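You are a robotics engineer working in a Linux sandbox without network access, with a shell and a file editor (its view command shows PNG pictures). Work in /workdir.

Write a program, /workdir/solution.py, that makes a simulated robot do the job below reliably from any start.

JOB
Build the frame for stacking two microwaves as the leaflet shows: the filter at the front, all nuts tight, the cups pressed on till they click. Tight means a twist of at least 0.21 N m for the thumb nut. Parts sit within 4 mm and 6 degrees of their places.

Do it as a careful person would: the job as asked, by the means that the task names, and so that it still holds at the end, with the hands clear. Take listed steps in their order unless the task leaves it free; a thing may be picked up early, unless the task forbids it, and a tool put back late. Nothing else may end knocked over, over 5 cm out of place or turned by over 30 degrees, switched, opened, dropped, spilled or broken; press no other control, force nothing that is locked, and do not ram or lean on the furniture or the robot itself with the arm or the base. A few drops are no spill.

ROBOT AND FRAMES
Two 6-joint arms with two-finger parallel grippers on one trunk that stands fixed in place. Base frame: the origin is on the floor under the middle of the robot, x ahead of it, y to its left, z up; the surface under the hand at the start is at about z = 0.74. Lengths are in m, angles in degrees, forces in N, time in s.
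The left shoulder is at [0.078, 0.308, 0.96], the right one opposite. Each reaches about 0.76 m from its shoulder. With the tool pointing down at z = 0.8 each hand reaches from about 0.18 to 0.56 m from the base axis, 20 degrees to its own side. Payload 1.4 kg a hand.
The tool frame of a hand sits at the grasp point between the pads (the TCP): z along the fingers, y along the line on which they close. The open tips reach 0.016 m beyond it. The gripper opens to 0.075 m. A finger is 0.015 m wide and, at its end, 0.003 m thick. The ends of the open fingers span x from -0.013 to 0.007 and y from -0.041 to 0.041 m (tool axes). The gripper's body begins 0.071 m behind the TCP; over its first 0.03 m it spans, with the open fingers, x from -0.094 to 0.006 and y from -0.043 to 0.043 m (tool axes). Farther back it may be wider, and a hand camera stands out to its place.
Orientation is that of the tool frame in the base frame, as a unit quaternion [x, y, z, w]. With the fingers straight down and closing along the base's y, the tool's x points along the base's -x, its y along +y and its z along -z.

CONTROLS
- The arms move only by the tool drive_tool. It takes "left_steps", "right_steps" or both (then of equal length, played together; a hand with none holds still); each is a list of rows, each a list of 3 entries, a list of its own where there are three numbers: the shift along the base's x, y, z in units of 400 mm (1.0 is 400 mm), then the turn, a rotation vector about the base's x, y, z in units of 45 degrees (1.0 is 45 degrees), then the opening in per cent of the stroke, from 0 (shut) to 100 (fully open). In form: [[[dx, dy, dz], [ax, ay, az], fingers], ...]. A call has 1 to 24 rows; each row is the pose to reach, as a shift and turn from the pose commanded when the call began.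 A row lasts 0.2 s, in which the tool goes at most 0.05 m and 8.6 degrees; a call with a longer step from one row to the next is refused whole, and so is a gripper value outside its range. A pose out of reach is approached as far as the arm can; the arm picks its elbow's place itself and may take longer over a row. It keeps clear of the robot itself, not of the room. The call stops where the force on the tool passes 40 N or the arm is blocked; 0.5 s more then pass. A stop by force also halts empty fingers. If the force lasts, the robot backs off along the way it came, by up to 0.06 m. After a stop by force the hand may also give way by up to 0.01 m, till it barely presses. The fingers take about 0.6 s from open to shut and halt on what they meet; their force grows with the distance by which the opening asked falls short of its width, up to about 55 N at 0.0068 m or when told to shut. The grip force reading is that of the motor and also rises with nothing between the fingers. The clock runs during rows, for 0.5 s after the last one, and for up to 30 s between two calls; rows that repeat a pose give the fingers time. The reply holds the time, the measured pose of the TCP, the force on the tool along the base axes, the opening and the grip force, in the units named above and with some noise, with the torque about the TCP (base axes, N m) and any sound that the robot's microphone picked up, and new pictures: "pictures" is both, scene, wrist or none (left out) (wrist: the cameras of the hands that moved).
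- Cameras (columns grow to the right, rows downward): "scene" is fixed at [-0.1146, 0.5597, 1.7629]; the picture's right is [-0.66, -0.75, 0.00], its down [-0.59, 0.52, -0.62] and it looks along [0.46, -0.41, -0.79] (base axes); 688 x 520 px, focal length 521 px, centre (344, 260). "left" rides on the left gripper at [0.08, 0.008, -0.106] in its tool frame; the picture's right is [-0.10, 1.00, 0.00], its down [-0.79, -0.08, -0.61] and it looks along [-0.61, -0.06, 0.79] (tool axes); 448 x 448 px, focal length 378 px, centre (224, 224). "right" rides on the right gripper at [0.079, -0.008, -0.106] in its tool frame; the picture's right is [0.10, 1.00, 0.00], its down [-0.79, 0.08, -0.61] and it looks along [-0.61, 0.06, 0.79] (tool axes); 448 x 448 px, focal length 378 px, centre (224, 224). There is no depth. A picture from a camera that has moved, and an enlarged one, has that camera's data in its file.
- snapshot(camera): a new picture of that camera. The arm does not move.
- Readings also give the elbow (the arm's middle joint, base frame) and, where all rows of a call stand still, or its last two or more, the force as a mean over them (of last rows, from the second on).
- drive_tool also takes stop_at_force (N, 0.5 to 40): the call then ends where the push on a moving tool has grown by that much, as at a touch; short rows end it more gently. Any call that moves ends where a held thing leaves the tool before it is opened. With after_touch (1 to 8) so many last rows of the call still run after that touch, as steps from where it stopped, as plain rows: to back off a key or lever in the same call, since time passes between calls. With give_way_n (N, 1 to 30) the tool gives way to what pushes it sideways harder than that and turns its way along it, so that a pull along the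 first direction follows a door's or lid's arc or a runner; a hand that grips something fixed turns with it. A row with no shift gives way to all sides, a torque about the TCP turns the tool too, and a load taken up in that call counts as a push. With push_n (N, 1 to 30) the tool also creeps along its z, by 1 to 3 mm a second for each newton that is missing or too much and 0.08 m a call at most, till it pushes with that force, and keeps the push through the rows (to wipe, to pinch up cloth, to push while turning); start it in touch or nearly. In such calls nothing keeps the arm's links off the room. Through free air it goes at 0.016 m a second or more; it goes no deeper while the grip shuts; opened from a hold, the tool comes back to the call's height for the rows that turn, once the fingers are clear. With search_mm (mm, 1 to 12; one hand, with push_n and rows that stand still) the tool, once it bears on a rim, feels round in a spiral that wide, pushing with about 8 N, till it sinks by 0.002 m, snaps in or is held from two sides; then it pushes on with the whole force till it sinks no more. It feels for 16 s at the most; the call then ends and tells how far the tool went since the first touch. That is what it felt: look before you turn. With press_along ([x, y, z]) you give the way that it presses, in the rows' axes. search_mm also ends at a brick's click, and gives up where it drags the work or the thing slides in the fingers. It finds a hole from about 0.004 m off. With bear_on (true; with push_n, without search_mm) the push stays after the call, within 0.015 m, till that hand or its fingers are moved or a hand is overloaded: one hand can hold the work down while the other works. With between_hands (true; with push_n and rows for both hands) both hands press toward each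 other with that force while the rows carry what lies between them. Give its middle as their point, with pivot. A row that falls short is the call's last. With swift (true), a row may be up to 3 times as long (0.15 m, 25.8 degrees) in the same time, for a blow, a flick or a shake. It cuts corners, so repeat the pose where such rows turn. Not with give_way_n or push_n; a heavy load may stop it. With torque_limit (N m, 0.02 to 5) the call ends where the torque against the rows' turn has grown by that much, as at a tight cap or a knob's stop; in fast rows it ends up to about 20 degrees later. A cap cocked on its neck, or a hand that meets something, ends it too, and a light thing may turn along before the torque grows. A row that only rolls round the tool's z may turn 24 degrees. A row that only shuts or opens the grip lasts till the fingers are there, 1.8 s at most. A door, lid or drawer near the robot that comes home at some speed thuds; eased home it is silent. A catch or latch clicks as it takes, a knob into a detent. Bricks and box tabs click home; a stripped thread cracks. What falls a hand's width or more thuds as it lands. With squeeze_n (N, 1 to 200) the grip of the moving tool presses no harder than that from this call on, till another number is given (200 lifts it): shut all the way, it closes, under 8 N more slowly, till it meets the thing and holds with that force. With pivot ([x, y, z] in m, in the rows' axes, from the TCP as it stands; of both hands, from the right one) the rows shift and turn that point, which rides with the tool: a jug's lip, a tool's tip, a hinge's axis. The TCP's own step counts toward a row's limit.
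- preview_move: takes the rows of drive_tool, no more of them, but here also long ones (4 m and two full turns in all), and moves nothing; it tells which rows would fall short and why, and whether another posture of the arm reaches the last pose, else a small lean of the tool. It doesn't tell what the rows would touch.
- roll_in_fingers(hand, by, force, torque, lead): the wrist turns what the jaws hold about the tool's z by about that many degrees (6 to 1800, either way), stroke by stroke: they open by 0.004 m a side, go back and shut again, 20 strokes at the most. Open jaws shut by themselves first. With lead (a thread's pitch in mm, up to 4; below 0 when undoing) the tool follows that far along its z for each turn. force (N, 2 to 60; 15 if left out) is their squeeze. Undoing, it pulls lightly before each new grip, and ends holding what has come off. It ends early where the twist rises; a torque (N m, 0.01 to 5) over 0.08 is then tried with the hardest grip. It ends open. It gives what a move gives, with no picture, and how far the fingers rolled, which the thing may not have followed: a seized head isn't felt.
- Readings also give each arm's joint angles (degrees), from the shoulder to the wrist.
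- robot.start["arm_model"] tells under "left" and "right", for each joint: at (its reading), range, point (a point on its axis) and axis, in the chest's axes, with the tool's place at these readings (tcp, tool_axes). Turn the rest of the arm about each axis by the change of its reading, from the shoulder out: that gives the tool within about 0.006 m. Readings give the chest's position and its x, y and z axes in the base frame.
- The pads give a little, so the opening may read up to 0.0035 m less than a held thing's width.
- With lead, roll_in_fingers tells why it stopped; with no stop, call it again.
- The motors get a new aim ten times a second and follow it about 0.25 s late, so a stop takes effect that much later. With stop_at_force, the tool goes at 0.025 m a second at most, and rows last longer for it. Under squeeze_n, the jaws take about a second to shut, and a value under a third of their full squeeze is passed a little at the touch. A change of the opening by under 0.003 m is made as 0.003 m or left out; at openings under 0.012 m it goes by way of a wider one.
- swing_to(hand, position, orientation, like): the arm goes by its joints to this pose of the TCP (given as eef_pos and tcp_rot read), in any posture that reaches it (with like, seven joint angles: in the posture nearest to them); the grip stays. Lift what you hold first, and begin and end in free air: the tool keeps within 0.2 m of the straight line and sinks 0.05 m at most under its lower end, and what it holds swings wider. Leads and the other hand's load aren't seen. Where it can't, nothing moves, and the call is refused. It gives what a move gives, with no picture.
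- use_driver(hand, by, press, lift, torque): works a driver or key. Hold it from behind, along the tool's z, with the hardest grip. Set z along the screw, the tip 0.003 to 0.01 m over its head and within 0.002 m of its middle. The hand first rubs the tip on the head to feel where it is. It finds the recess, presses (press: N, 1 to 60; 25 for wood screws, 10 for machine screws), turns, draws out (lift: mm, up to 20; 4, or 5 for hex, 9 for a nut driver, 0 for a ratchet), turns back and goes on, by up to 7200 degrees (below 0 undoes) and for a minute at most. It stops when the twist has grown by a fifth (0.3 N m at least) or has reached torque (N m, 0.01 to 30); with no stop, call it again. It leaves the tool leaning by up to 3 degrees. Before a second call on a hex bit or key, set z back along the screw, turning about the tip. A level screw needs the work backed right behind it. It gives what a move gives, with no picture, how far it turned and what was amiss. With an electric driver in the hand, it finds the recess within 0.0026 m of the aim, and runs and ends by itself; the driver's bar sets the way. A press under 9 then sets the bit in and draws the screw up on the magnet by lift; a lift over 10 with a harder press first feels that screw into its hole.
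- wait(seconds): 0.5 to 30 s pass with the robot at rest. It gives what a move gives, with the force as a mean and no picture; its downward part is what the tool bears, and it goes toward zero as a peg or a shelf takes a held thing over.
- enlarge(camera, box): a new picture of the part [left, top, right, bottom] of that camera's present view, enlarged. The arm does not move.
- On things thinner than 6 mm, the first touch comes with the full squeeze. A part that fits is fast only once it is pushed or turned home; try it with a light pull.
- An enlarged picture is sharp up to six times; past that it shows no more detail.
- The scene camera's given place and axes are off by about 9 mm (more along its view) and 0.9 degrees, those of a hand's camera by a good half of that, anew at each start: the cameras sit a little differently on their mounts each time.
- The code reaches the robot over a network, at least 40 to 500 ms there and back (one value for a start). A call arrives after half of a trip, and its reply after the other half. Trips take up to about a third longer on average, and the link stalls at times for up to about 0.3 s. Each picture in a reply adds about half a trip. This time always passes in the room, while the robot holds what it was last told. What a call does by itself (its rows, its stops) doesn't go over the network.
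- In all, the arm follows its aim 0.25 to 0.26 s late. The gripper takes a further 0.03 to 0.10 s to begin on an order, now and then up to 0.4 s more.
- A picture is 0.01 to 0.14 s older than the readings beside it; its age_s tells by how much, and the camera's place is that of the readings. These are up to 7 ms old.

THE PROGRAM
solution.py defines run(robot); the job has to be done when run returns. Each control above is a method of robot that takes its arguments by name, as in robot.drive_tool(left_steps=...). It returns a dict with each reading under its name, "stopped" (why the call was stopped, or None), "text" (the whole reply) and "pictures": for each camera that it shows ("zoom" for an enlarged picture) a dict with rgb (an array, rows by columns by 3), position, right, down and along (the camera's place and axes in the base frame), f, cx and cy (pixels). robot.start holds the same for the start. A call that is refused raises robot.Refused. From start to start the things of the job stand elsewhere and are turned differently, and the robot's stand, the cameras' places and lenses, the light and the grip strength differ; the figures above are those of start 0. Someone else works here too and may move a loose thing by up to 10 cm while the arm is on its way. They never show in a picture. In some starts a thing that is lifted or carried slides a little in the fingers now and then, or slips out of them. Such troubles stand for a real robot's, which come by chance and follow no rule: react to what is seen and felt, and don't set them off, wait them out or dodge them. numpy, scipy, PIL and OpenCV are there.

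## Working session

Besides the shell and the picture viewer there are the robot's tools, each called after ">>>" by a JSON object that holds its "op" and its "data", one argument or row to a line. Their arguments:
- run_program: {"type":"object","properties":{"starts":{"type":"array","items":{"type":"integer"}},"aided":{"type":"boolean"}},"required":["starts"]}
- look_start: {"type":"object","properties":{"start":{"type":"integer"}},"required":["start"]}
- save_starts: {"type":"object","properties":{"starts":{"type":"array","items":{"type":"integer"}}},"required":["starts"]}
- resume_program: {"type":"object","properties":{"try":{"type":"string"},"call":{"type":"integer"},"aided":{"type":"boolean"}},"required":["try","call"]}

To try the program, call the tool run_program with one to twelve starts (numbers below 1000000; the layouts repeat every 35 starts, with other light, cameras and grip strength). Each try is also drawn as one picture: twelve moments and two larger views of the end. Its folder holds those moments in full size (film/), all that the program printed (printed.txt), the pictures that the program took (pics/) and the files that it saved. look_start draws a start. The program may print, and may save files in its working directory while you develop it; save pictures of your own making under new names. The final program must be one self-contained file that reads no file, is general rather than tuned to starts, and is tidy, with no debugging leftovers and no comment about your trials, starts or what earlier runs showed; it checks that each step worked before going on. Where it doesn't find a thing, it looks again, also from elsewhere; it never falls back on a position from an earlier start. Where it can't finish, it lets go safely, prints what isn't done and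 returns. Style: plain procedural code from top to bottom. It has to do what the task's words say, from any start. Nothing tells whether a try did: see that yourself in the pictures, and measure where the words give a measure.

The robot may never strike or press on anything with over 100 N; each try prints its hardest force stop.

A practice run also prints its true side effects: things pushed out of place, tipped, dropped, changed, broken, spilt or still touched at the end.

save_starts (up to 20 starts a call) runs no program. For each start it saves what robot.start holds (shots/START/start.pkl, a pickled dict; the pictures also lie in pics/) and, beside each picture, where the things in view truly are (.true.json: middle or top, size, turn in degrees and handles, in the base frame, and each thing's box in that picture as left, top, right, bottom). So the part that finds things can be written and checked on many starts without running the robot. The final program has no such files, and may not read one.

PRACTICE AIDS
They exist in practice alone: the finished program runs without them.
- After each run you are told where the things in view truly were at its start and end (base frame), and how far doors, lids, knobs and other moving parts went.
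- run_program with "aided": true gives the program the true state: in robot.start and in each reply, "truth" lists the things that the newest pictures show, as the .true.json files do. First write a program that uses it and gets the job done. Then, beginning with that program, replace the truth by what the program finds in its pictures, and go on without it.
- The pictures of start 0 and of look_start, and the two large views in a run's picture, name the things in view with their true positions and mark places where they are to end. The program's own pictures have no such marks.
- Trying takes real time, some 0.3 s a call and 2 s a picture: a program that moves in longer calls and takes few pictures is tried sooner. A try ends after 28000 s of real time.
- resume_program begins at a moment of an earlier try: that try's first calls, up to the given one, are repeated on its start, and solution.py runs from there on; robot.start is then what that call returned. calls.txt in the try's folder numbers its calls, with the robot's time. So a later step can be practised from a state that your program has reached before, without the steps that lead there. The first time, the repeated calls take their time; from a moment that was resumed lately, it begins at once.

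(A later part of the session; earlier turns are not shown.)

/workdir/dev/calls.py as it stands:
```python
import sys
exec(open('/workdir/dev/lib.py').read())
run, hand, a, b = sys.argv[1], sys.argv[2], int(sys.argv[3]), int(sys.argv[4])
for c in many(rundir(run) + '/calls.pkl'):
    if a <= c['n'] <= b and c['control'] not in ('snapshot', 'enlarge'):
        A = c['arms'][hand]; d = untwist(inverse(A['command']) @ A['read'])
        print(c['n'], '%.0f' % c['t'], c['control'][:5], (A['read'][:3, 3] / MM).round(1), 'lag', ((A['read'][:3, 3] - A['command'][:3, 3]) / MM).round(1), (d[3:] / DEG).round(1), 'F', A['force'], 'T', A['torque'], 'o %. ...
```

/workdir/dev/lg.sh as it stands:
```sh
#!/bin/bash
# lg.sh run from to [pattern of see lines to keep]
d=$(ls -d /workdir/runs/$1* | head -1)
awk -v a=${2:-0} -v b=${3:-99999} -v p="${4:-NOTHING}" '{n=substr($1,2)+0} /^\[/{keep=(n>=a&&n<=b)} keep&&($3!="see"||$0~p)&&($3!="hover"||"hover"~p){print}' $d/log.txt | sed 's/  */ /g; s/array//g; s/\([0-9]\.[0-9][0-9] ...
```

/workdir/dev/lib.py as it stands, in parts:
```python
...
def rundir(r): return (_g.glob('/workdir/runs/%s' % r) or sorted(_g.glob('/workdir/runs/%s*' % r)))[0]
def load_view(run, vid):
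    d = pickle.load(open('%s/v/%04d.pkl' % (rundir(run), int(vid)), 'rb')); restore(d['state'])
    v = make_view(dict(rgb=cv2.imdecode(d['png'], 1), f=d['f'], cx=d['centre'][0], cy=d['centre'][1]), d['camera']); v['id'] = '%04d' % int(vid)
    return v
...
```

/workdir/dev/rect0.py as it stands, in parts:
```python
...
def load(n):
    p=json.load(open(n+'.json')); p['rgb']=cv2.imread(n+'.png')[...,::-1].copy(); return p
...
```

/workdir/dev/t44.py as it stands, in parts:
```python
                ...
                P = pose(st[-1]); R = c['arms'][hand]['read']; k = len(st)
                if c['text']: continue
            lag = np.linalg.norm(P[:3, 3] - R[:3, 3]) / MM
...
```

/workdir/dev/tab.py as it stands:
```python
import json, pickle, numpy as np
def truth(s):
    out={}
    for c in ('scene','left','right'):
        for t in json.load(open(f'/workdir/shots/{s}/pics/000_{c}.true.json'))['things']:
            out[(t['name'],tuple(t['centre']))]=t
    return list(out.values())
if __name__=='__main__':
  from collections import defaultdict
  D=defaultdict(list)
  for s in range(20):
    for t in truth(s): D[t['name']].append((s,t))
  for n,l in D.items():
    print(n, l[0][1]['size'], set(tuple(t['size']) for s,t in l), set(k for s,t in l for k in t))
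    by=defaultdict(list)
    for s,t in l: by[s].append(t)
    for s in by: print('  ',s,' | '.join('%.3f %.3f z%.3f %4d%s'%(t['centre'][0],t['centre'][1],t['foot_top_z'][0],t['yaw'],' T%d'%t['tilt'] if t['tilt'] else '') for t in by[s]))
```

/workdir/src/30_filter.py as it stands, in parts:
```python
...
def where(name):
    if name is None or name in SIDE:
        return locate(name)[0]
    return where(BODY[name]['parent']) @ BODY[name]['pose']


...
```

```bash
cd /workdir; sed -i "s/if c\['text'\]: continue/if 'stopped in' in c['text']: continue/" dev/t44.py; python3 dev/t44.py | awk '$2!=43 || $4=="False" || NR%5==0' | tail -50
```

```text
86 46 849 False 5 5 14.3 [ 0.   5.   2.7  6.6  0.4 -0.1] [-2.2 -0.1 12.2] 49
86 45 835 False 5 5 13.5 [ 0.   4.   5.   4.4 -0.4 -0.1] [-2.4  1.3 12.1] 48
87 48 851 False 5 5 14.9 [-0.   5.7  1.8  7.3  0.5 -0. ] [ 2.3  0.8 12.8] 49
88 50 950 False 5 5 14.7 [ 0.   5.5  2.1  7.2 -0.1 -0. ] [ 0.   0.1 13.2] 51
88 53 840 False 4 4 13.9 [-0.   5.9  4.6  3.4 -0.2  0.1] [-1.8  0.3 17.7] 25
88 44 918 False 5 5 14.1 [-0.   4.6  3.6  5.9  0.5  0.1] [ 1.8 -0.1 11.4] 51
89 53 775 False 5 5 14.1 [0.  5.9 4.1 4.  0.1 0.1] [ 0.1 -0.1 16.5] 26
90 41 801 False 5 5 14.5 [ 0.1  6.4  3.1  5.  -0.3  0.1] [ 0.5 -0.1 16.8] 28
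93 41 873 False 5 5 15.0 [-0.1  6.6  3.1  5.4  0.1 -0.1] [ 0.  -0.7 17.1] 29
98 45 907 False 5 5 16.1 [-0.   5.1  3.6  7.4 -0.7 -0. ] [ 0.8 -0.3 12.3] 55
98 43 774 False 6 6 16.2 [ 0.1  5.2  3.1  8.  -0.1  0.1] [ 0.8 -0.3 11. ] 56
100 47 824 False 6 6 16.4 [0.  5.2 2.9 8.3 0.2 0. ] [ 1.2  0.1 12.5] 58
102 50 1017 False 5 5 17.3 [ 0.   6.8  3.7  6.8  0.3 -0. ] [-0.6 -1.2 17.3] 30
103 42 831 False 5 5 17.2 [-0.1  6.5  4.   6.6 -0.1 -0.1] [ 2.5 -0.1 17.8] 31
105 46 914 False 5 5 17.9 [-0.   7.3  3.   7.6 -0.4  0.1] [ 0.4 -1.  17.5] 31
105 41 802 False 5 5 16.7 [ 0.   7.1  4.4  5.1 -0.4  0. ] [-1.8  0.5 18.6] 17
106 48 784 False 5 5 17.9 [-0.   7.3  3.   7.6 -0.5 -0.1] [-1.3  0.  15.6] 32
107 44 988 False 5 5 17.0 [ 0.   6.3  4.4  6.3 -0.2  0. ] [ 0.4 -0.6 16.7] 32
115 43 868 True 6 6 18.9 [ 0.   5.6  3.5  9.8  0.3 -0. ] [ 0.4  0.4 -0.1] 63
115 45 836 False 4 4 18.3 [ 0.   5.5  6.9  5.9 -0.5  0.1] [ 0.5 -0.2 19. ] 32
116 43 963 True 6 6 19.0 [ 0.   5.6  3.5  9.9  0.3 -0. ] [ 0.9 -0.2  0.4] 63
117 43 912 True 6 6 19.2 [ 0.   5.6  3.5 10.1  0.3  0. ] [0.1 0.2 0.8] 64
119 46 850 False 5 5 19.8 [0.1 6.4 5.  8.4 0.7 0.1] [-0.7 -0.1 16.8] 36
120 48 852 False 5 5 20.5 [-0.   7.2  4.1  9.1  0.6  0.1] [ 2.1 -0.3 18.4] 36
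122 44 919 False 5 5 20.0 [0.2 6.8 4.2 9.  0.7 0. ] [ 1.7 -1.3 16.7] 36
122 50 951 False 5 5 20.5 [-0.   7.1  4.1  9.2 -0.2 -0.1] [ 0.7 -0.1 17.6] 37
129 47 990 True 6 6 21.0 [ 0.   5.9  3.7 11.3  0.1 -0. ] [3.3 1.3 0. ] 70
129 47 980 True 6 6 21.1 [ 0.   6.   3.7 11.4 -0.   0. ] [3.6 2.3 0.3] 70
130 47 926 True 6 6 21.2 [ 0.   6.   3.7 11.5 -0.   0. ] [3.8 0.8 1. ] 70
130 47 947 True 7 7 21.2 [ 0.   6.   3.7 11.5 -0.   0. ] [ 3.7  0.9 -0.4] 71
131 47 970 True 7 7 21.3 [ 0.   6.   3.8 11.5 -0.   0. ] [3.6 0.7 0.3] 71
131 47 916 True 6 6 21.2 [ 0.   6.   3.8 11.5  0.1 -0. ] [4.6 1.1 0.5] 70
131 47 957 True 7 7 21.4 [ 0.   6.   3.8 11.6 -0.   0. ] [ 3.9 -0.4 -0.8] 71
132 47 937 True 7 7 21.4 [ 0.   6.   3.8 11.6 -0.  -0. ] [3.2 1.  0.6] 71
136 45 908 True 5 5 23.0 [-0.   7.4  4.6 11.1 -0.9  0. ] [ 3.  -0.3  1.2] 38
141 47 825 True 5 5 23.2 [-0.   7.4  4.6 11.3  0.3  0. ] [-2.  -0.2  1.2] 41
```

```bash
cd /workdir; bash dev/lg.sh 050_start45 977 1100 stop | cut -c1-170 | head -120
```

```text
[977 2104s] CHECKPOINT 20 stop real 3165
[977 2104s] grasp stop 1 2 6.1 ('right', 'steep 45', 37, 'lean 0', ([ 9., 0., 15.]), ([-20., 68., 52., 25., 120., 35.]))
[980 2111s] see 0980 right stop 1 OK sup 0.93 n 148 sur 0.7 (-2.47 -0.03 -1.65 | -0.65 -1.74 -1.56) new ['0.86', '0.85', '0.84', '0.68'] share 0.93 se
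[980 2111s] grasp stop 1 2 6.0 ('right', 'steep 45', 37, 'lean 0', ([ 9., -0., 15.]), ([-20., 68., 52., 26., 120., 35.]))
[985 2123s] closed stop 1 0.0 of 37.4 5.5 (-1.20 1.05 0.75 | -0.19 0.08 0.01)
[987 2126s] SETBACK a stop is not between the fingers
[989 2129s] see 0989 right stop 1 OK sup 0.91 n 94 sur 1.3 (-2.73 -1.61 -4.45 | 3.54 -0.15 -4.11) new ['0.84', '0.64', '0.64', '0.61'] share 1.00 seen
[989 2129s] see 0989 right stop 3 BAD sup 0.84 n 79 sur 1.9 (1.76 -1.24 -3.57 | 11.43 -3.20 5.99) new ['0.70', '0.59', '0.53', '0.50'] share 0.75 seen
[989 2129s] grasp stop 1 2 inf None
[989 2129s] grasp stop 1 216 inf None
[991 2140s] see 0991 right stop 1 BAD sup 0.38 n 120 sur 1.6 (-3.59 1.99 -5.21 | -4.70 -4.19 -2.27) new ['0.79', '0.62', '0.60', '0.53'] share 0.95 se
[991 2140s] see 0991 right stop 1 OK sup 0.83 n 109 sur 0.8 (-1.45 -2.75 -1.71 | 0.74 1.33 2.57) new ['0.89', '0.58', '0.54', '0.51'] share 0.97 seen 
[991 2140s] grasp stop 1 2 inf None
[991 2140s] grasp stop 1 216 inf None
[993 2152s] see 0993 right stop 1 OK sup 0.92 n 112 sur 1.6 (-0.61 0.36 -5.54 | 4.56 -8.05 2.92) new ['0.82', '0.54', '0.53', '0.51'] share 1.00 seen 
[993 2152s] see 0993 right stop 3 BAD sup 0.91 n 76 sur 0.9 (0.61 0.85 3.27 | 3.84 2.91 1.43) new ['0.79', '0.58', '0.51', '0.47'] share 1.00 seen 0.2
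[993 2152s] grasp stop 1 2 inf None
[993 2152s] grasp stop 1 216 inf None
[993 2152s] SETBACK a stop is out of reach
[993 2152s] grasp stop 1 2 inf None
[993 2152s] grasp stop 1 216 inf None
[995 2171s] see 0995 right stop 1 BAD sup 0.38 n 99 sur 0.5 (-0.89 -0.02 -0.01 | 3.37 1.86 -0.37) new ['0.83', '0.62', '0.60', '0.53'] share 0.92 seen
[995 2171s] see 0995 right stop 1 OK sup 0.67 n 91 sur 0.8 (-2.03 0.57 3.10 | -0.30 1.46 -0.64) new ['0.88', '0.58', '0.58', '0.51'] share 1.00 seen 1
[995 2171s] see 0995 right stop 3 BAD sup 0.25 n 95 sur 1.4 (0.47 2.65 -2.17 | -8.77 2.67 -2.21) new ['0.56', '0.51', '0.50', '0.48'] share 0.50 seen 
[995 2171s] grasp stop 1 2 inf None
[995 2171s] grasp stop 1 216 7.6 ('right', 'steep 54', 35, 'lean 0', ([-6., 0., 32.]), ([-38., 72., 55., 14., 52., -32.]))
[997 2178s] see 0997 right stop 1 OK sup 0.72 n 114 sur 0.7 (0.42 1.65 -1.08 | -4.37 1.36 1.31) new ['0.78', '0.40', '0.31', '0.24'] share 0.99 seen 1
[997 2178s] see 0997 right stop 3 BAD sup 0.50 n 129 sur 1.7 (1.65 1.25 -6.75 | 1.88 -6.32 4.18) new ['0.78', '0.28', '0.25', '0.18'] share 0.71 seen 
[997 2178s] grasp stop 1 2 inf None
[997 2178s] grasp stop 1 216 inf None
[997 2178s] grasp stop 1 216 inf None
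[997 2178s] SETBACK a stop is out of reach
[997 2178s] grasp stop 1 2 inf None
[997 2178s] grasp stop 1 216 inf None
[999 2197s] see 0999 right stop 1 BAD sup 0.47 n 97 sur 1.3 (-3.62 -1.66 0.77 | 4.33 -1.08 -6.94) new ['0.80', '0.60', '0.59', '0.53'] share 0.84 seen
[999 2197s] see 0999 right stop 1 OK sup 0.80 n 88 sur 1.2 (1.80 1.42 2.42 | 2.07 -3.06 -7.35) new ['0.78', '0.58', '0.51', '0.50'] share 1.00 seen 1.
[999 2197s] grasp stop 1 2 inf None
[999 2197s] grasp stop 1 216 6.5 ('right', 'steep 49', 35, 'lean 0', ([-9., 0., 31.]), ([-37., 76., 44., 25., 55., -34.]))
[1001 2208s] see 1001 right stop 1 BAD sup 0.52 n 131 sur 0.8 (0.38 1.97 0.42 | 4.62 -0.27 1.98) new ['0.91', '0.43', '0.39', '0.36'] share 1.00 seen 
[1001 2208s] see 1001 right stop 1 OK sup 0.87 n 106 sur 0.9 (0.34 -1.21 -0.54 | -4.68 0.17 4.98) new ['0.90', '0.52', '0.50', '0.46'] share 0.99 seen
[1001 2208s] grasp stop 1 2 inf None
[1001 2208s] grasp stop 1 216 inf None
[1001 2208s] grasp stop 1 216 inf None
[1001 2208s] SETBACK a stop is out of reach
[1001 2208s] grasp stop 1 2 inf None
[1001 2208s] grasp stop 1 216 inf None
[1003 2226s] see 1003 right stop 1 OK sup 0.68 n 117 sur 3.0 (-5.77 1.75 -13.24 | -0.49 -4.67 3.15) new ['0.88', '0.61', '0.61', '0.53'] share 0.92 se
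[1003 2226s] see 1003 right stop 3 BAD sup 0.94 n 50 sur 1.5 (-2.90 -6.18 -2.54 | -2.86 1.03 -2.00) new ['0.79', '0.57', '0.51', '0.45'] share 0.90 se
[1003 2226s] grasp stop 1 2 inf None
[1003 2226s] grasp stop 1 216 13.1 ('right', 'steep 45', 35, 'lean 0', ([ 1., 0., 17.]), ([-36., 73., 45., 29., 60., -34.]))
[1005 2237s] see 1005 right stop 1 OK sup 0.61 n 129 sur 4.0 (-6.34 1.43 -19.13 | 0.45 0.54 -0.08) new ['0.91', '0.51', '0.51', '0.49'] share 1.00 see
[1005 2237s] see 1005 right stop 3 BAD sup 0.57 n 42 sur 1.4 (1.79 3.44 -2.60 | 1.17 -7.95 -1.91) new ['0.77', '0.48', '0.45', '0.38'] share 1.00 seen
[1005 2237s] grasp stop 1 2 inf None
[1005 2237s] grasp stop 1 216 inf None
[1005 2237s] grasp stop 1 216 inf None
[1005 2237s] SETBACK a stop is out of reach
[1005 2237s] grasp stop 1 2 inf None
[1005 2237s] grasp stop 1 216 inf None
[1007 2258s] see 1007 right stop 1 OK sup 0.88 n 117 sur 0.9 (1.16 1.62 0.36 | 1.78 -5.04 2.87) new ['0.88', '0.61', '0.53', '0.53'] share 0.99 seen 1
[1007 2258s] see 1007 right stop 3 BAD sup 0.70 n 93 sur 0.7 (0.52 1.20 0.08 | 0.71 -5.48 -0.64) new ['0.77', '0.57', '0.52', '0.49'] share 0.75 seen 
[1007 2258s] grasp stop 1 2 inf None
[1007 2258s] grasp stop 1 216 inf None
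[1009 2269s] see 1009 right stop 1 OK sup 0.83 n 95 sur 1.3 (1.99 -1.41 -4.81 | 5.06 3.17 -1.71) new ['0.82', '0.53', '0.51', '0.50'] share 1.00 seen 
[1009 2269s] see 1009 right stop 3 BAD sup 0.83 n 81 sur 0.7 (0.50 0.46 0.39 | 5.69 0.39 -1.08) new ['0.82', '0.58', '0.51', '0.49'] share 1.00 seen 0
[1009 2269s] grasp stop 1 2 inf None
[1009 2269s] grasp stop 1 216 5.8 ('right', 'steep 54', 35, 'lean 0', ([-6., 0., 32.]), ([-18., 76., 46., 23., 134., 45.]))
[1011 2277s] SETBACK a stop is not where it was
[1013 2281s] see 1013 right stop 1 BAD sup 0.45 n 77 sur 0.9 (-0.87 -0.36 -0.12 | 2.10 -5.98 -3.76) new ['0.74', '0.67', '0.62', '0.60'] share 1.00 se
[1013 2281s] see 1013 right stop 1 OK sup 0.73 n 73 sur 1.3 (-3.73 -1.04 4.78 | 0.85 -3.07 0.09) new ['0.76', '0.58', '0.58', '0.51'] share 1.00 seen 
[1013 2281s] grasp stop 1 2 inf None
[1013 2281s] grasp stop 1 216 4.4 ('right', 'steep 50', 35, 'lean 0', ([-6., 0., 29.]), ([-36., 69., 60., 10., 60., -31.]))
[1015 2288s] see 1015 right stop 1 OK sup 0.63 n 130 sur 1.6 (0.10 1.66 3.70 | 0.28 -9.45 5.94) new ['0.87', '0.44', '0.35', '0.34'] share 1.00 seen 1
[1015 2288s] see 1015 right stop 3 BAD sup 0.44 n 101 sur 1.3 (-0.73 -2.66 3.19 | -2.26 -6.68 2.67) new ['0.62', '0.44', '0.31', '0.28'] share 0.71 se
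[1015 2288s] see 1015 right stop 3 BAD sup 0.70 n 91 sur 2.5 (1.66 -3.22 -4.82 | -16.69 4.70 2.36) new ['0.65', '0.50', '0.47', '0.45'] share 0.67 see
[1015 2288s] grasp stop 1 2 inf None
[1015 2288s] grasp stop 1 216 13.7 ('right', 'steep 52', 35, 'lean 0', ([ 1., 0., 18.]), ([-37., 76., 45., 23., 52., -33.]))
[1020 2303s] closed stop 1 39.0 of 35.2 22.2 (-0.79 -0.04 0.21 | 0.28 0.08 0.16)
[1021 2305s] lifted [ -4.27 0.53 -17.24] [ 0.01 1.26 -7.18] [ 5.2 -3.2 -1.6]
[1022 2306s] see 1022 right stop 1 OK sup 0.61 n 150 sur 1.1 (-1.22 -0.32 0.16 | 0.75 -2.63 0.06) rank 0
[1023 2312s] REPLY drive_tool stopped in row 20 (right hand): the held thing left the tool; the commanded pose is now the measured one ['stopped in ro
[1023 2312s] SETBACK a stop slipped out of the fingers
[1026 2317s] FOLLOW right 150.0 0.90 n 763 sur 2.1 (0.17 -0.20 0.39 | 0.21 0.13 0.03)
[1026 2317s] see 1026 right stop 1 BAD sup 0.88 n 75 sur 0.6 (1.47 -0.39 -0.38 | 1.49 -3.66 -0.32) new ['0.80', '0.80', '0.74', '0.67'] share 1.00 see
[1026 2317s] see 1026 right stop 1 BAD sup 0.67 n 46 sur 1.5 (1.80 -2.82 3.38 | -4.71 7.36 -0.52) new ['0.73', '0.66', '0.62', '0.60'] share 0.81 seen
[1028 2321s] see 1028 right stop 1 BAD sup 0.94 n 80 sur 1.3 (3.28 -0.60 -0.94 | -2.21 8.36 -1.09) new ['0.83', '0.82', '0.81', '0.69'] share 1.00 see
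[1028 2321s] see 1028 right stop 1 BAD sup 0.89 n 81 sur 1.1 (4.55 -1.85 -1.16 | -3.55 0.66 1.02) new ['0.78', '0.75', '0.73', '0.63'] share 1.00 seen
[1030 2326s] FOLLOW right 150.0 0.90 n 697 sur 1.6 (0.12 1.18 0.98 | 0.32 0.04 0.04)
[1030 2326s] see 1030 right stop 1 OK sup 0.94 n 68 sur 1.0 (-2.00 -1.80 0.41 | -1.74 6.17 0.51) new ['0.85', '0.85', '0.78', '0.73'] share 0.99 seen 
[1030 2326s] see 1030 right stop 3 BAD sup 0.96 n 76 sur 1.3 (1.83 -3.15 1.26 | -6.97 -1.91 4.18) new ['0.70', '0.60', '0.59', '0.52'] share 0.98 seen
[1030 2326s] grasp stop 1 2 inf None
[1030 2326s] grasp stop 1 216 9.2 ('right', 'steep 7', 35, 'lean 0', ([-13., 0., 16.]), ([ 27., 67., 53., 54., 87., -24.]))
[1032 2339s] see 1032 right stop 1 OK sup 0.96 n 111 sur 2.6 (-3.21 -1.57 0.36 | -0.00 0.31 -1.22) 
[1032 2339s] grasp stop 1 2 inf None
[1032 2339s] grasp stop 1 216 6.7 ('right', 'steep 8', 35, 'lean 0', ([-13., 0., 16.]), ([ 27., 66., 53., 55., 86., -24.]))
[1037 2351s] closed stop 1 35.2 of 35.2 21.7 (-2.02 0.59 -0.27 | 0.45 -0.23 0.04)
[1038 2353s] lifted [ -4.36 -2.04 -11.59] [-0.65 -0.56 -3.41] [ 1.2 0.5 -1. ]
[1039 2354s] see 1039 right stop 1 OK sup 0.93 n 103 sur 2.2 (1.63 0.50 0.87 | 0.30 -6.58 0.20) rank 0
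[1041 2357s] FOLLOW right 150.0 0.87 n 373 sur 1.8 (0.77 -1.30 0.19 | 0.14 0.12 -0.33)
[1047 2367s] see 1047 right stop 1 OK sup 0.97 n 91 sur 1.0 (-3.81 0.53 2.68 | -1.40 0.37 0.58) new ['0.95', '0.81', '0.79', '0.73'] share 1.00 seen 0
[1047 2367s] see 1047 right stop 3 BAD sup 0.46 n 131 sur 1.8 (1.28 -0.79 6.77 | 0.57 -6.44 6.78) new ['0.67', '0.67', '0.60', '0.53'] share 0.97 seen
[1047 2367s] grasp stop 1 2 inf None
[1047 2367s] grasp stop 1 216 6.5 ('right', 'steep 8', 35, 'lean 0', ([-13., 0., 16.]), ([27., 61., 64., 48., 89., -5.]))
[1049 2375s] FOLLOW right 150.0 0.87 n 462 sur 0.7 (-0.89 0.69 -0.25 | 0.01 0.06 0.14)
[1049 2375s] see 1049 right stop 1 OK sup 0.95 n 113 sur 0.6 (2.04 -0.04 -1.41 | 1.01 -1.67 -0.64) new ['0.90', '0.85', '0.84', '0.71'] share 1.00 see
[1049 2375s] see 1049 right stop 3 BAD sup 0.34 n 83 sur 0.9 (-0.65 0.95 1.64 | 3.15 5.22 2.30) new ['0.71', '0.64', '0.62', '0.57'] share 0.89 seen 1
[1049 2375s] grasp stop 1 2 inf None
[1049 2375s] grasp stop 1 216 6.6 ('right', 'steep 8', 35, 'lean 0', ([-13., 0., 16.]), ([28., 60., 65., 48., 90., -4.]))
[1053 2386s] closed stop 1 35.2 of 35.2 21.5 (-2.53 0.18 -1.47 | 0.19 -0.48 0.08)
[1054 2388s] lifted [-4.61 -0.88 -8.90 ] [ 0.38 -0.02 0.26] [-1.6 -0.4 -1.6]
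[1055 2389s] see 1055 right stop 1 OK sup 0.91 n 107 sur 1.0 (-0.83 0.27 0.07 | -0.35 -0.94 -0.16) rank 0
[1057 2392s] FOLLOW right 150.0 0.91 n 325 sur 1.2 (-0.03 -0.60 -0.37 | 0.11 0.13 0.01)
[1063 2401s] see 1063 right stop 1 OK sup 0.97 n 113 sur 1.4 (-0.71 0.43 0.86 | -4.56 10.24 0.68) new ['0.88', '0.85', '0.80', '0.70'] share 1.00 seen
[1063 2401s] see 1063 right stop 3 BAD sup 0.72 n 65 sur 1.0 (-3.42 -0.36 -3.06 | -1.40 -0.24 -2.88) new ['0.65', '0.63', '0.55', '0.53'] share 0.79 s
[1063 2401s] grasp stop 1 2 inf None
[1063 2401s] grasp stop 1 216 6.6 ('right', 'steep 8', 35, 'lean 0', ([-13., 0., 16.]), ([27., 60., 65., 48., 89., -5.]))
[1065 2408s] see 1065 right stop 1 OK sup 0.97 n 109 sur 0.7 (-2.72 0.47 1.82 | -0.36 0.56 2.10) new ['0.94', '0.83', '0.83', '0.71'] share 1.00 seen 
[1065 2408s] see 1065 right stop 3 BAD sup 0.47 n 80 sur 2.1 (-4.05 0.38 -3.17 | -0.10 14.51 -2.96) new ['0.63', '0.63', '0.59', '0.58'] share 0.73 se
[1065 2408s] grasp stop 1 2 inf None
[1065 2408s] grasp stop 1 216 6.5 ('right', 'steep 8', 35, 'lean 0', ([-13., 0., 16.]), ([27., 60., 65., 48., 89., -5.]))
[1070 2421s] closed stop 1 35.2 of 35.2 20.7 (-2.49 1.01 -0.34 | -0.05 -0.50 -0.02)
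```

```bash
cd /workdir; cat dev/show.py | head -20; python3 dev/show.py 050_start45 3 0.9 980 989 997 1015 1032 1049 >/dev/null; python3 dev/calls.py 050_start45 right 979 987; python3 - <<'E'
exec(open('/workdir/dev/lib.py').read())
for i in (980, 989, 1032):
    v = load_view('050_start45', i); d = pickle.load(open('%s/v/%04d.pkl' % (rundir('050_start45'), i), 'rb'))
    print(i, [(t['name'], t.get('middle') or t.get('top'), t.get('size'), t.get('turn')) for t in (d['truth']['things'] if isinstance(d['truth'], dict) else d['truth']) if 'stop' in t['name'] or 'tray' in t['name']], where('plate')[:3,3])
E
```

```text
import sys
exec(open('/workdir/dev/lib.py').read())
run, cols, sc = sys.argv[1], int(sys.argv[2]), float(sys.argv[3]); imgs = []
for a in sys.argv[4:]:
    ids = [i for i in view_ids(run) if int(a.split('-')[0]) <= i <= int(a.split('-')[-1])]
    for i in ids:
        v = load_view(run, i); imgs.append(overlay(v, many('%s/v/%04d.fit' % (rundir(run), i)), sc))
sheet(imgs, cols)
979 2110 drive [ 595.4 -540.5  837.1] lag [ 344.7 -107.9 -248.3] [ 17.1 -19.3  23.2] F [-5.2  1.   0.3] T [0.03, 0.01, 0.05] o 51.2 0.1
980 2111 drive [ 595.4 -540.4  837.3] lag [-0.4 -0.3  2.1] [-0.3  0.4 -0.2] F [-1.5  0.4 -0.2] T [0.03, 0.06, 0.06] o 51.2 0.1
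981 2114 drive [ 596.7 -547.3  831.1] lag [ 0.9 -7.2 -4.1] [-0.3  0.7 -0.2] F [-3.5  1.5  0.7] T [-0.06, -0.01, -0.05] o 51.2 0.0
982 2115 drive [ 599.5 -561.1  801.2] lag [  3.8 -13.4 -24.4] [ 0.4 -0.3  0.3] F [-3.8  0.9  0.5] T [0.03, 0.07, -0.02] o 51.2 0.0
983 2117 drive [ 603.1 -570.1  788.6] lag [ 1.9 -7.4 -8. ] [ 0.5  0.  -0.1] F [-4.   1.   0.6] T [-0.02, -0.01, -0.04] o 51.2 0.1
984 2119 drive [ 606.5 -570.7  788.7] lag [3.4 0.7 5.9] [-0.3 -0.9  0.5] F [-4.5  0.9  0.6] T [0.0, -0.01, 0.0] o 51.2 0.0
985 2123 drive [ 606.5 -570.4  787.2] lag [2.1 0.7 5.1] [-0.2 -0.4  0.3] F [-0.8  0.1  1.5] T [0.01, -0.01, 0.0] o 0.0 5.5
986 2124 drive [ 606.4 -570.5  787.1] lag [2.  0.6 5. ] [-0.2 -0.4  0.3] F [0.9 1.  0. ] T [-0.01, -0.02, -0.01] o 51.8 0.0
987 2126 drive [ 590.5 -540.1  833.8] lag [-13.9  31.   51.7] [-0.   0.   0.1] F [ 3.6 -1.6 -0.5] T [0.01, -0.04, 0.03] o 51.8 0.0
980 [('rear stop', None, [0.036, 0.014, 0.049], None), ('rear stop', None, [0.036, 0.014, 0.049], None)] [0.4501 0.0033 0.7399]
989 [('rear stop', None, [0.036, 0.014, 0.049], None), ('rear stop', None, [0.036, 0.014, 0.049], None)] [0.4501 0.0034 0.7399]
1032 [('rear stop', None, [0.036, 0.014, 0.049], None), ('rear stop', None, [0.036, 0.014, 0.049], None)] [0.4505 0.0034 0.7399]
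```

View /workdir/m.png

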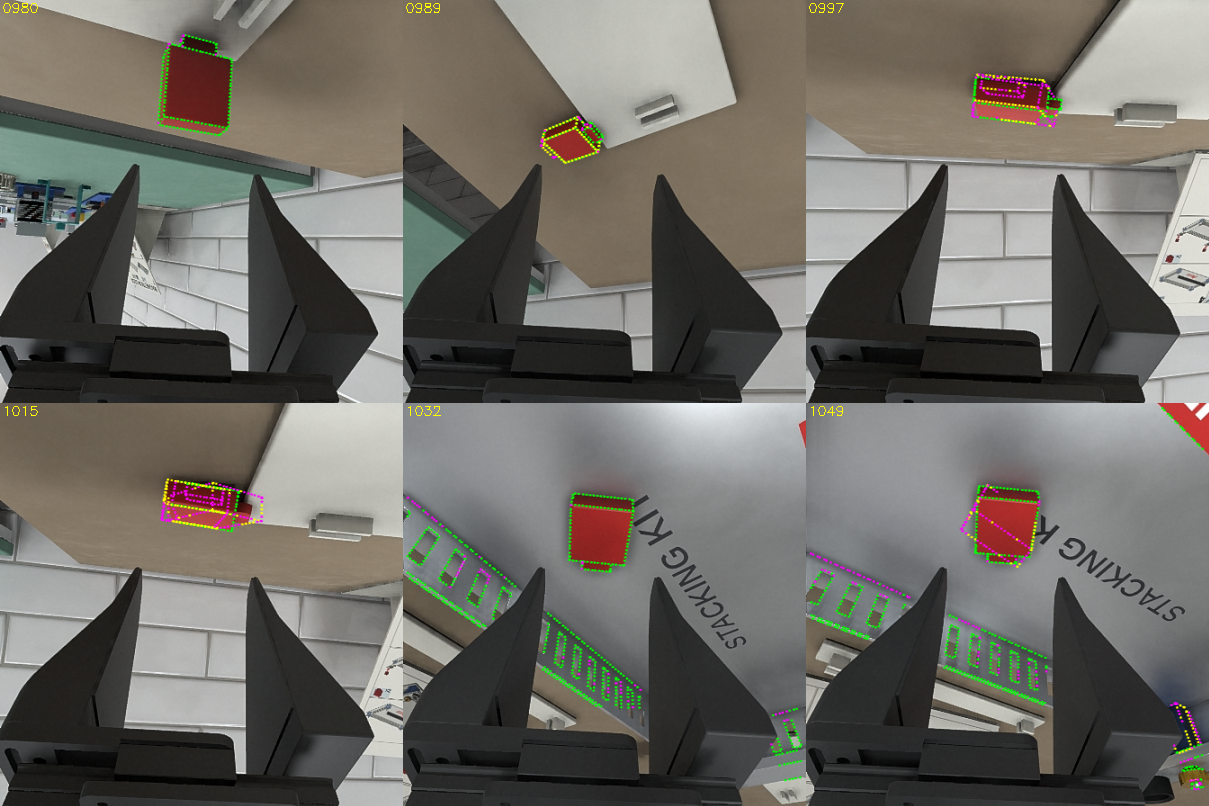

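```bash
cd /workdir; bash dev/lg.sh 050_start49 707 750 "nut" | grep -v "BAD" | cut -c1-130 | head -50; python3 dev/show.py 050_start49 4 0.7 720-745 >/dev/null; python3 dev/tru.py 050_start49 720 760 nut | head -20
```

```text
[707 1718s] CHECKPOINT 14 nut real 2534
[707 1718s] grasp nut 1 24 0.9 ('right', 'steep 13', 28, 'lean 0', ([-0., -0., 14.]), ([-25., 34., 112., 21., 88., -6.]))
[709 1724s] see 0709 right nut 1 OK sup 0.71 n 85 sur 3.1 (-0.48 1.03 1.02 | -14.83 19.88 -3.17) new ['1.06', '0.96', '0.90'] shar
[709 1724s] grasp nut 1 24 0.6 ('right', 'steep 10', 28, 'lean 0', ([-1., -0., 14.]), ([-24., 37., 107., 26., 93., -0.]))
[713 1733s] closed nut 1 30.4 of 27.6 16.0 (-2.97 -0.50 -1.18 | 0.18 -0.57 -0.30)
[714 1735s] lifted [-2.85 2.93 -6.62] [ 1.86 -1.15 1.10] [ 3.9 -1.4 -1.3]
[715 1737s] see 0715 right nut 1 OK sup 0.90 n 100 sur 4.5 (-2.61 -0.51 -1.12 | -11.23 6.02 4.71) rank 0
[717 1742s] FOLLOW right 150.0 0.94 n 345 sur 3.9 (-0.64 -0.75 -2.33 | -0.08 0.22 0.25)
[717 1742s] see 0717 right nut 1 OK sup 0.79 n 90 sur 1.3 (-0.09 0.03 0.11 | -0.59 0.65 -0.14) rank 0
[719 1746s] see 0719 right nut 1 OK sup 0.78 n 89 sur 0.4 (-0.01 -0.00 0.07 | -0.17 0.03 0.03) rank 0
[719 1746s] at [[-1.1, -0.3, 22.9]] [ 0.1 0.9 -0.1]
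[723 1758s] at [[-1.0, 2.5, 14.1]] [-2.9 -1.2 3.4]
[724 1764s] at [[-2.6, -2.5, 6.7]] [ 0.6 -0.2 -1.4]
[726 1772s] at [[-2.8, 0.1, 2.1]] [ 0.7 -2.4 3.9]
[730 1779s] see 0730 right nut 1 OK sup 0.88 n 74 sur 1.7 (0.44 -1.36 3.02 | 1.92 -0.03 0.50) 
[730 1779s] see 0730 right nut 1 OK sup 0.95 n 75 sur 0.7 (0.05 0.06 0.45 | 0.50 -0.16 0.27) rank 0
[730 1779s] SEATED? nut 1 True [[-1.6, 0.6, 5.6]] 3.33
[732 1785s] see 0732 right nut 1 OK sup 0.84 n 70 sur 2.0 (-1.22 -0.64 -1.79 | -5.34 1.00 -1.45) rank 1
[732 1785s] SEATED?? nut 1 True [[-0.8, -1.2, 3.8]] 2.54
[732 1785s] SETBACK a nut does not sit in its place
[732 1785s] grasp nut 1 24 0.2 ('right', 'steep 2', 29, 'lean 0', ([ 0., 0., 11.]), ([ 40., 24., 110., 46., 92., -2.]))
[734 1789s] FOLLOW right 150.0 0.84 n 381 sur 2.0 (1.02 0.31 -0.13 | -0.14 -0.12 0.01)
[734 1789s] see 0734 right nut 1 OK sup 0.90 n 87 sur 4.0 (0.91 0.47 -1.80 | 1.33 -0.77 0.25) rank 0
[734 1789s] grasp nut 1 24 0.2 ('right', 'steep 1', 29, 'lean 0', ([ 0., 0., 11.]), ([ 39., 24., 110., 46., 91., -3.]))
[738 1798s] closed nut 1 29.0 of 28.6 15.9 (0.74 0.75 0.46 | -0.20 0.15 -0.17)
[739 1801s] REPLY drive_tool stopped in row 6 (right hand): the held thing left the tool; the commanded pose is now the measured o
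[739 1801s] SETBACK a nut slipped out of the fingers
[744 1810s] FOLLOW right 150.0 0.89 n 938 sur 1.1 (-2.19 0.41 -0.18 | -0.06 0.06 0.21)
[744 1810s] see 0744 right nut 3 OK sup 0.91 n 22 sur 0.4 (-0.04 0.00 -0.05 | -0.02 0.00 0.01) 
[746 1814s] FOLLOW right 150.0 0.86 n 854 sur 1.1 (1.91 -0.25 1.43 | 0.02 -0.15 -0.06)
[746 1814s] see 0746 right nut 3 OK sup 0.76 n 21 sur 0.8 (0.20 -0.25 0.07 | -0.01 0.01 -0.01) 
```

View /workdir/m.png

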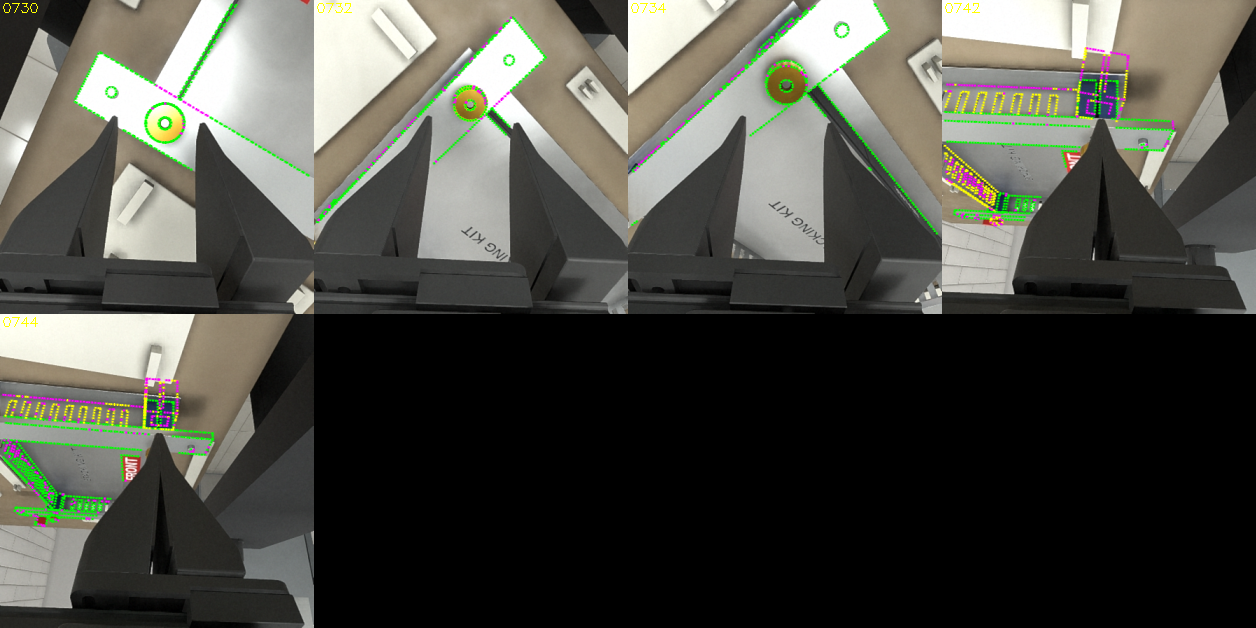

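```bash
cd /workdir; cat dev/tz.py | cut -c1-260; python3 dev/tz.py 050_start49 715 746 nut;  python3 dev/calls.py 050_start49 right 722 740; grep -h "SEATED.* nut" runs/050*/log.txt | sed 's/.*SEATED//' | awk '{print $1,$4,$7}' | tr -d ']' | sort -k3 -g | awk '{printf "%s ", $3} END {print ""}'
```

```text
import sys
exec(open('/workdir/dev/lib.py').read())
run = sys.argv[1]; last = {}
for i in view_ids(run):
    if not int(sys.argv[2]) <= i <= int(sys.argv[3]): continue
    d = pickle.load(open('%s/v/%04d.pkl' % (rundir(run), i), 'rb')); tr = d.get('truth') or []
    tr = tr['things'] if isinstance(tr, dict) else tr
    P = d['state']['BODY']['plate']['pose']; out = []
    for t in tr:
        p = moved(inverse(P), t['centre'])
        if abs(p[0]) < .25 and abs(p[1]) < .27 and t['name'] != 'stacking plate' and (len(sys.argv) < 5 or any(k in t['name'] for k in sys.argv[4:])):
            key = (t['name'], int(np.round(p[0] / .13)), int(np.round(p[1] / .23))); val = (round(t['centre'][2] * 1000), t['tilt'])
            if last.get(key) != val: out.append('%s%s z%d t%d' % (key[0].split()[-2 if 'vent' in key[0] else -1][:4], key[1:], *val))
            last[key] = val
    if out: print(i, '; '.join(out))
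715 nut(-1, 1) z811 t0; nut(1, 1) z811 t0
722 1755 drive [ 300. -121.  846.] lag [0.1 0.6 1.1] [-0.1 -0.5  0. ] F [-0.4 -0.3 -0.3] T [0.02, -0.01, 0.0] o 30.4 15.9
723 1758 drive [ 299.3 -118.5  844.8] lag [-0.1  2.6 -0.4] [-0.1  0.9  0.1] F [-2.9 -1.2  3.4] T [-0.04, 0.02, 0.04] o 30.4 15.3
724 1764 drive [ 297.  -122.3  837.9] lag [-2.4 -1.2  1.4] [ 0.3 -1.5 -0.1] F [ 0.6 -0.2 -1.4] T [0.03, 0.0, 0.01] o 30.4 15.4
725 1766 drive [ 297.4 -122.   836.3] lag [-1.2  0.5 -2.8] [0.3 0.4 0.1] F [-0.5 -0.4  1.6] T [-0.07, 0.04, 0.02] o 30.4 16.5
726 1772 drive [ 297.4 -120.2  833.2] lag [-1.2  2.3  3.8] [0.9 1.5 0.7] F [ 0.7 -2.4  3.9] T [0.04, 0.07, 0.0] o 30.1 16.3
727 1775 drive [ 297.  -121.5  833.6] lag [-3.2 -1.5  6.6] [1.1 1.5 1.1] F [-1.4 -0.6  0.4] T [-0.01, 0.07, -0.07] o 30.1 15.8
728 1776 drive [ 296.6 -121.1  833.8] lag [-0.8 -0.9  0.6] [0.2 0.1 0.3] F [-0.9 -1.2  0.1] T [0.01, 0.05, 0.02] o 42.0 0.1
729 1778 drive [ 296.8 -122.2  896. ] lag [-0.6 -2.  62.8] [0.3 0.2 0.4] F [ 0.3  0.8 -1.5] T [0.05, 0.0, -0.03] o 42.0 0.1
730 1779 drive [ 296.7 -122.1  896. ] lag [-3.1 -0.  -2.4] [0.8 0.2 0.4] F [ 0.3 -0.1 -1.1] T [-0.02, 0.03, 0.01] o 42.0 0.1
731 1784 drive [ 286.1 -122.7  938.9] lag [-13.7  -0.6  40.5] [  32.   -17.8 -100.4] F [-2.4 -3.  -1.4] T [0.05, -0.04, -0.03] o 42.0 0.0
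732 1785 drive [ 286.1 -122.7  938.9] lag [-1.3  0.4  0.7] [-0.3 -0.5  0.7] F [-1.5 -1.7 -1.2] T [0.06, -0.01, 0.01] o 42.0 0.1
733 1788 drive [ 291.1 -112.8  899.9] lag [  3.7  10.3 -38.3] [  1.9 -13.1  -2.7] F [1.9 0.8 0.2] T [0.0, 0.02, -0.01] o 42.0 0.2
734 1789 drive [ 291.  -112.8  899.9] lag [ 0.8  1.8 -0.9] [-0.4  0.3  0.3] F [2.  1.3 0.7] T [0.04, 0.04, 0.0] o 42.0 0.0
735 1792 drive [ 292.  -113.8  883.9] lag [  1.8   0.8 -16.9] [-1.6  0.7  0.7] F [-1.  -0.6  0.8] T [-0.03, -0.01, 0.0] o 42.0 0.1
736 1794 drive [ 293.2 -114.7  850.5] lag [  2.2   1.3 -29.6] [ 0.3 -0.5  0.2] F [-0.1  0.7  1.6] T [-0.04, 0.03, -0.04] o 42.0 0.1
737 1796 drive [ 291.6 -115.5  832.6] lag [  0.5   1.9 -12.6] [ 0.4 -0.5 -0. ] F [-1.4  0.6  0.4] T [-0.05, 0.03, -0.05] o 42.0 0.0
738 1798 drive [ 291.4 -115.   832.6] lag [0.6 2.8 4.3] [ 0.2 -0.6 -0.2] F [1.2 0.2 2.6] T [0.03, -0.03, 0.05] o 29.0 15.9
739 1801 drive [ 291.1 -115.6  895.2] lag [ 0.3  2.2 66.9] [-0.  -0.8 -0.2] F [ 0.1 -0.3  0. ] T [-0.02, -0.01, -0.01] o 0.0 11.7
740 1802 swing [ 291.1 -115.6  895.2] lag [0. 0. 0.] [0. 0. 0.] F [-0.9 -0.2 -0.8] T [0.01, 0.01, 0.0] o 0.0 11.3
-0.6 -0.1 -0.0 0.1 0.1 0.1 0.1 0.1 0.1 0.2 0.2 0.2 0.2 0.3 0.3 0.3 0.3 0.4 0.4 0.4 0.4 0.4 0.4 0.5 0.5 0.5 0.5 0.5 0.5 0.5 0.6 0.6 0.6 0.6 0.6 0.6 0.7 0.7 0.7 0.7 0.7 0.7 0.8 0.8 0.8 0.9 0.9 0.9 0.9 1.0 1.0 1.0 1.0 1.0 1.0 1.0 1.1 1.1 1.1 1.1 1.2 1.3 1.3 1.3 1.3 1.3 1.3 1.3 1.3 1.4 1.4 1.4 1.4 1.5 1.5 1.5 1.6 1.7 1.8 2.0 2.0 2.1 2.3 2.3 2.3 2.4 3.5 3.8 5.6 
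```

```bash
cd /workdir; bash dev/lg.sh 050_start51 303 400 | grep -v "steer\|beyond" | cut -c1-150 | head -60; python3 dev/tz.py 050_start51 303 450 filter pillar
```

```text
[303 658s] CHECKPOINT 8 filter real 859
[307 671s] grasp filter 1 22 13.9 ('left', 'steep 40', 3, 'lean 27', ([-132., 0., 107.]), ([ 45., 22., 131., 23., 50., -38.]))
[309 682s] grasp filter 1 22 13.6 ('left', 'steep 39', 3, 'lean 27', ([-132., 0., 107.]), ([ 45., 22., 132., 23., 50., -38.]))
[313 691s] closed filter 1 2.2 of 3.0 54.2 (-2.52 8.10 -2.74 | -1.85 -0.17 1.14)
[313 691s] draw out 0.0 0.03 0.0 [ 0.41 -0.01 0. ]
[315 695s] lifted [ 1.08 4.83 -10.92] [16.83 -1.26 -5.72] [ 0. -0.9 -2.7]
[322 710s] FOLLOW left 150.0 0.93 n 340 sur 1.6 (0.71 2.22 -1.73 | 0.37 -0.09 0.09)
[323 712s] at [[-1.3, 4.9, 48.9], [2.2, 3.7, 81.3]] [-0.7 -2.9 8.7]
[337 737s] at [[2.1, 3.9, -4.2], [3.0, -1.2, 62.2]] [2.7 0.6 2.9]
[347 753s] at [[2.4, 8.4, 16.6], [1.9, 6.2, 59.5]] [ 5.1 -0.2 0.2]
[357 768s] at [[6.4, 6.3, 29.4], [1.0, 5.2, 59.3]] [ 4.5 0.4 -0.4]
[367 782s] at [[7.8, 6.3, 31.4], [0.1, 5.1, 62.5]] [ 6.7 -0.1 0.6]
[377 797s] at [[3.9, 5.3, 36.9], [-0.6, 4.5, 63.1]] [ 9.6 2.6 -0.6]
[378 800s] SETBACK a filter does not go in
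[383 818s] REPLY drive_tool stopped in row 4 (left hand): the force on the tool passed its limit at 41 N (the readings are from after the stop); the c
[390 829s] FOLLOW right 150.0 0.96 n 550 sur 0.8 (-1.06 1.08 0.01 | 0.10 0.09 0.17)
[395 841s] at [[-6.3, -8.2, 85.5], [-0.1, -8.2, 87.6]] [-0.6 -0.4 5.9]
[397 846s] REPLY drive_tool stopped in row 8 (left hand): the force on the tool passed its limit at 43 N (the readings are from after the stop); the c
307 filt(-2, 0) z772 t0; pill(1, 1) z769 t0; pill(-1, 1) z769 t0; pill(1, -1) z769 t0; pill(-1, -1) z769 t0
316 filt(-1, 0) z844 t22
318 filt(-1, 0) z849 t1
322 filt(-1, 0) z835 t4
323 filt(-1, 0) z834 t4
337 filt(-1, 0) z799 t8
347 filt(-1, 0) z803 t5
357 filt(-1, 0) z810 t3
367 filt(-1, 0) z812 t2
377 filt(-1, 0) z815 t1
385 filt(-1, 0) z867 t8
388 filt(-1, 0) z846 t5
394 filt(-1, 0) z819 t9
395 filt(-1, 0) z818 t9
408 filt(-1, 0) z796 t8; pill(1, 1) z770 t3; pill(-1, 1) z771 t6
416 pill(1, 1) z770 t4; pill(-1, 1) z771 t7
434 pill(1, 1) z770 t2; pill(-1, 1) z771 t5
443 filt(-1, 0) z801 t8; pill(1, 1) z769 t0; pill(-1, 1) z770 t2
```

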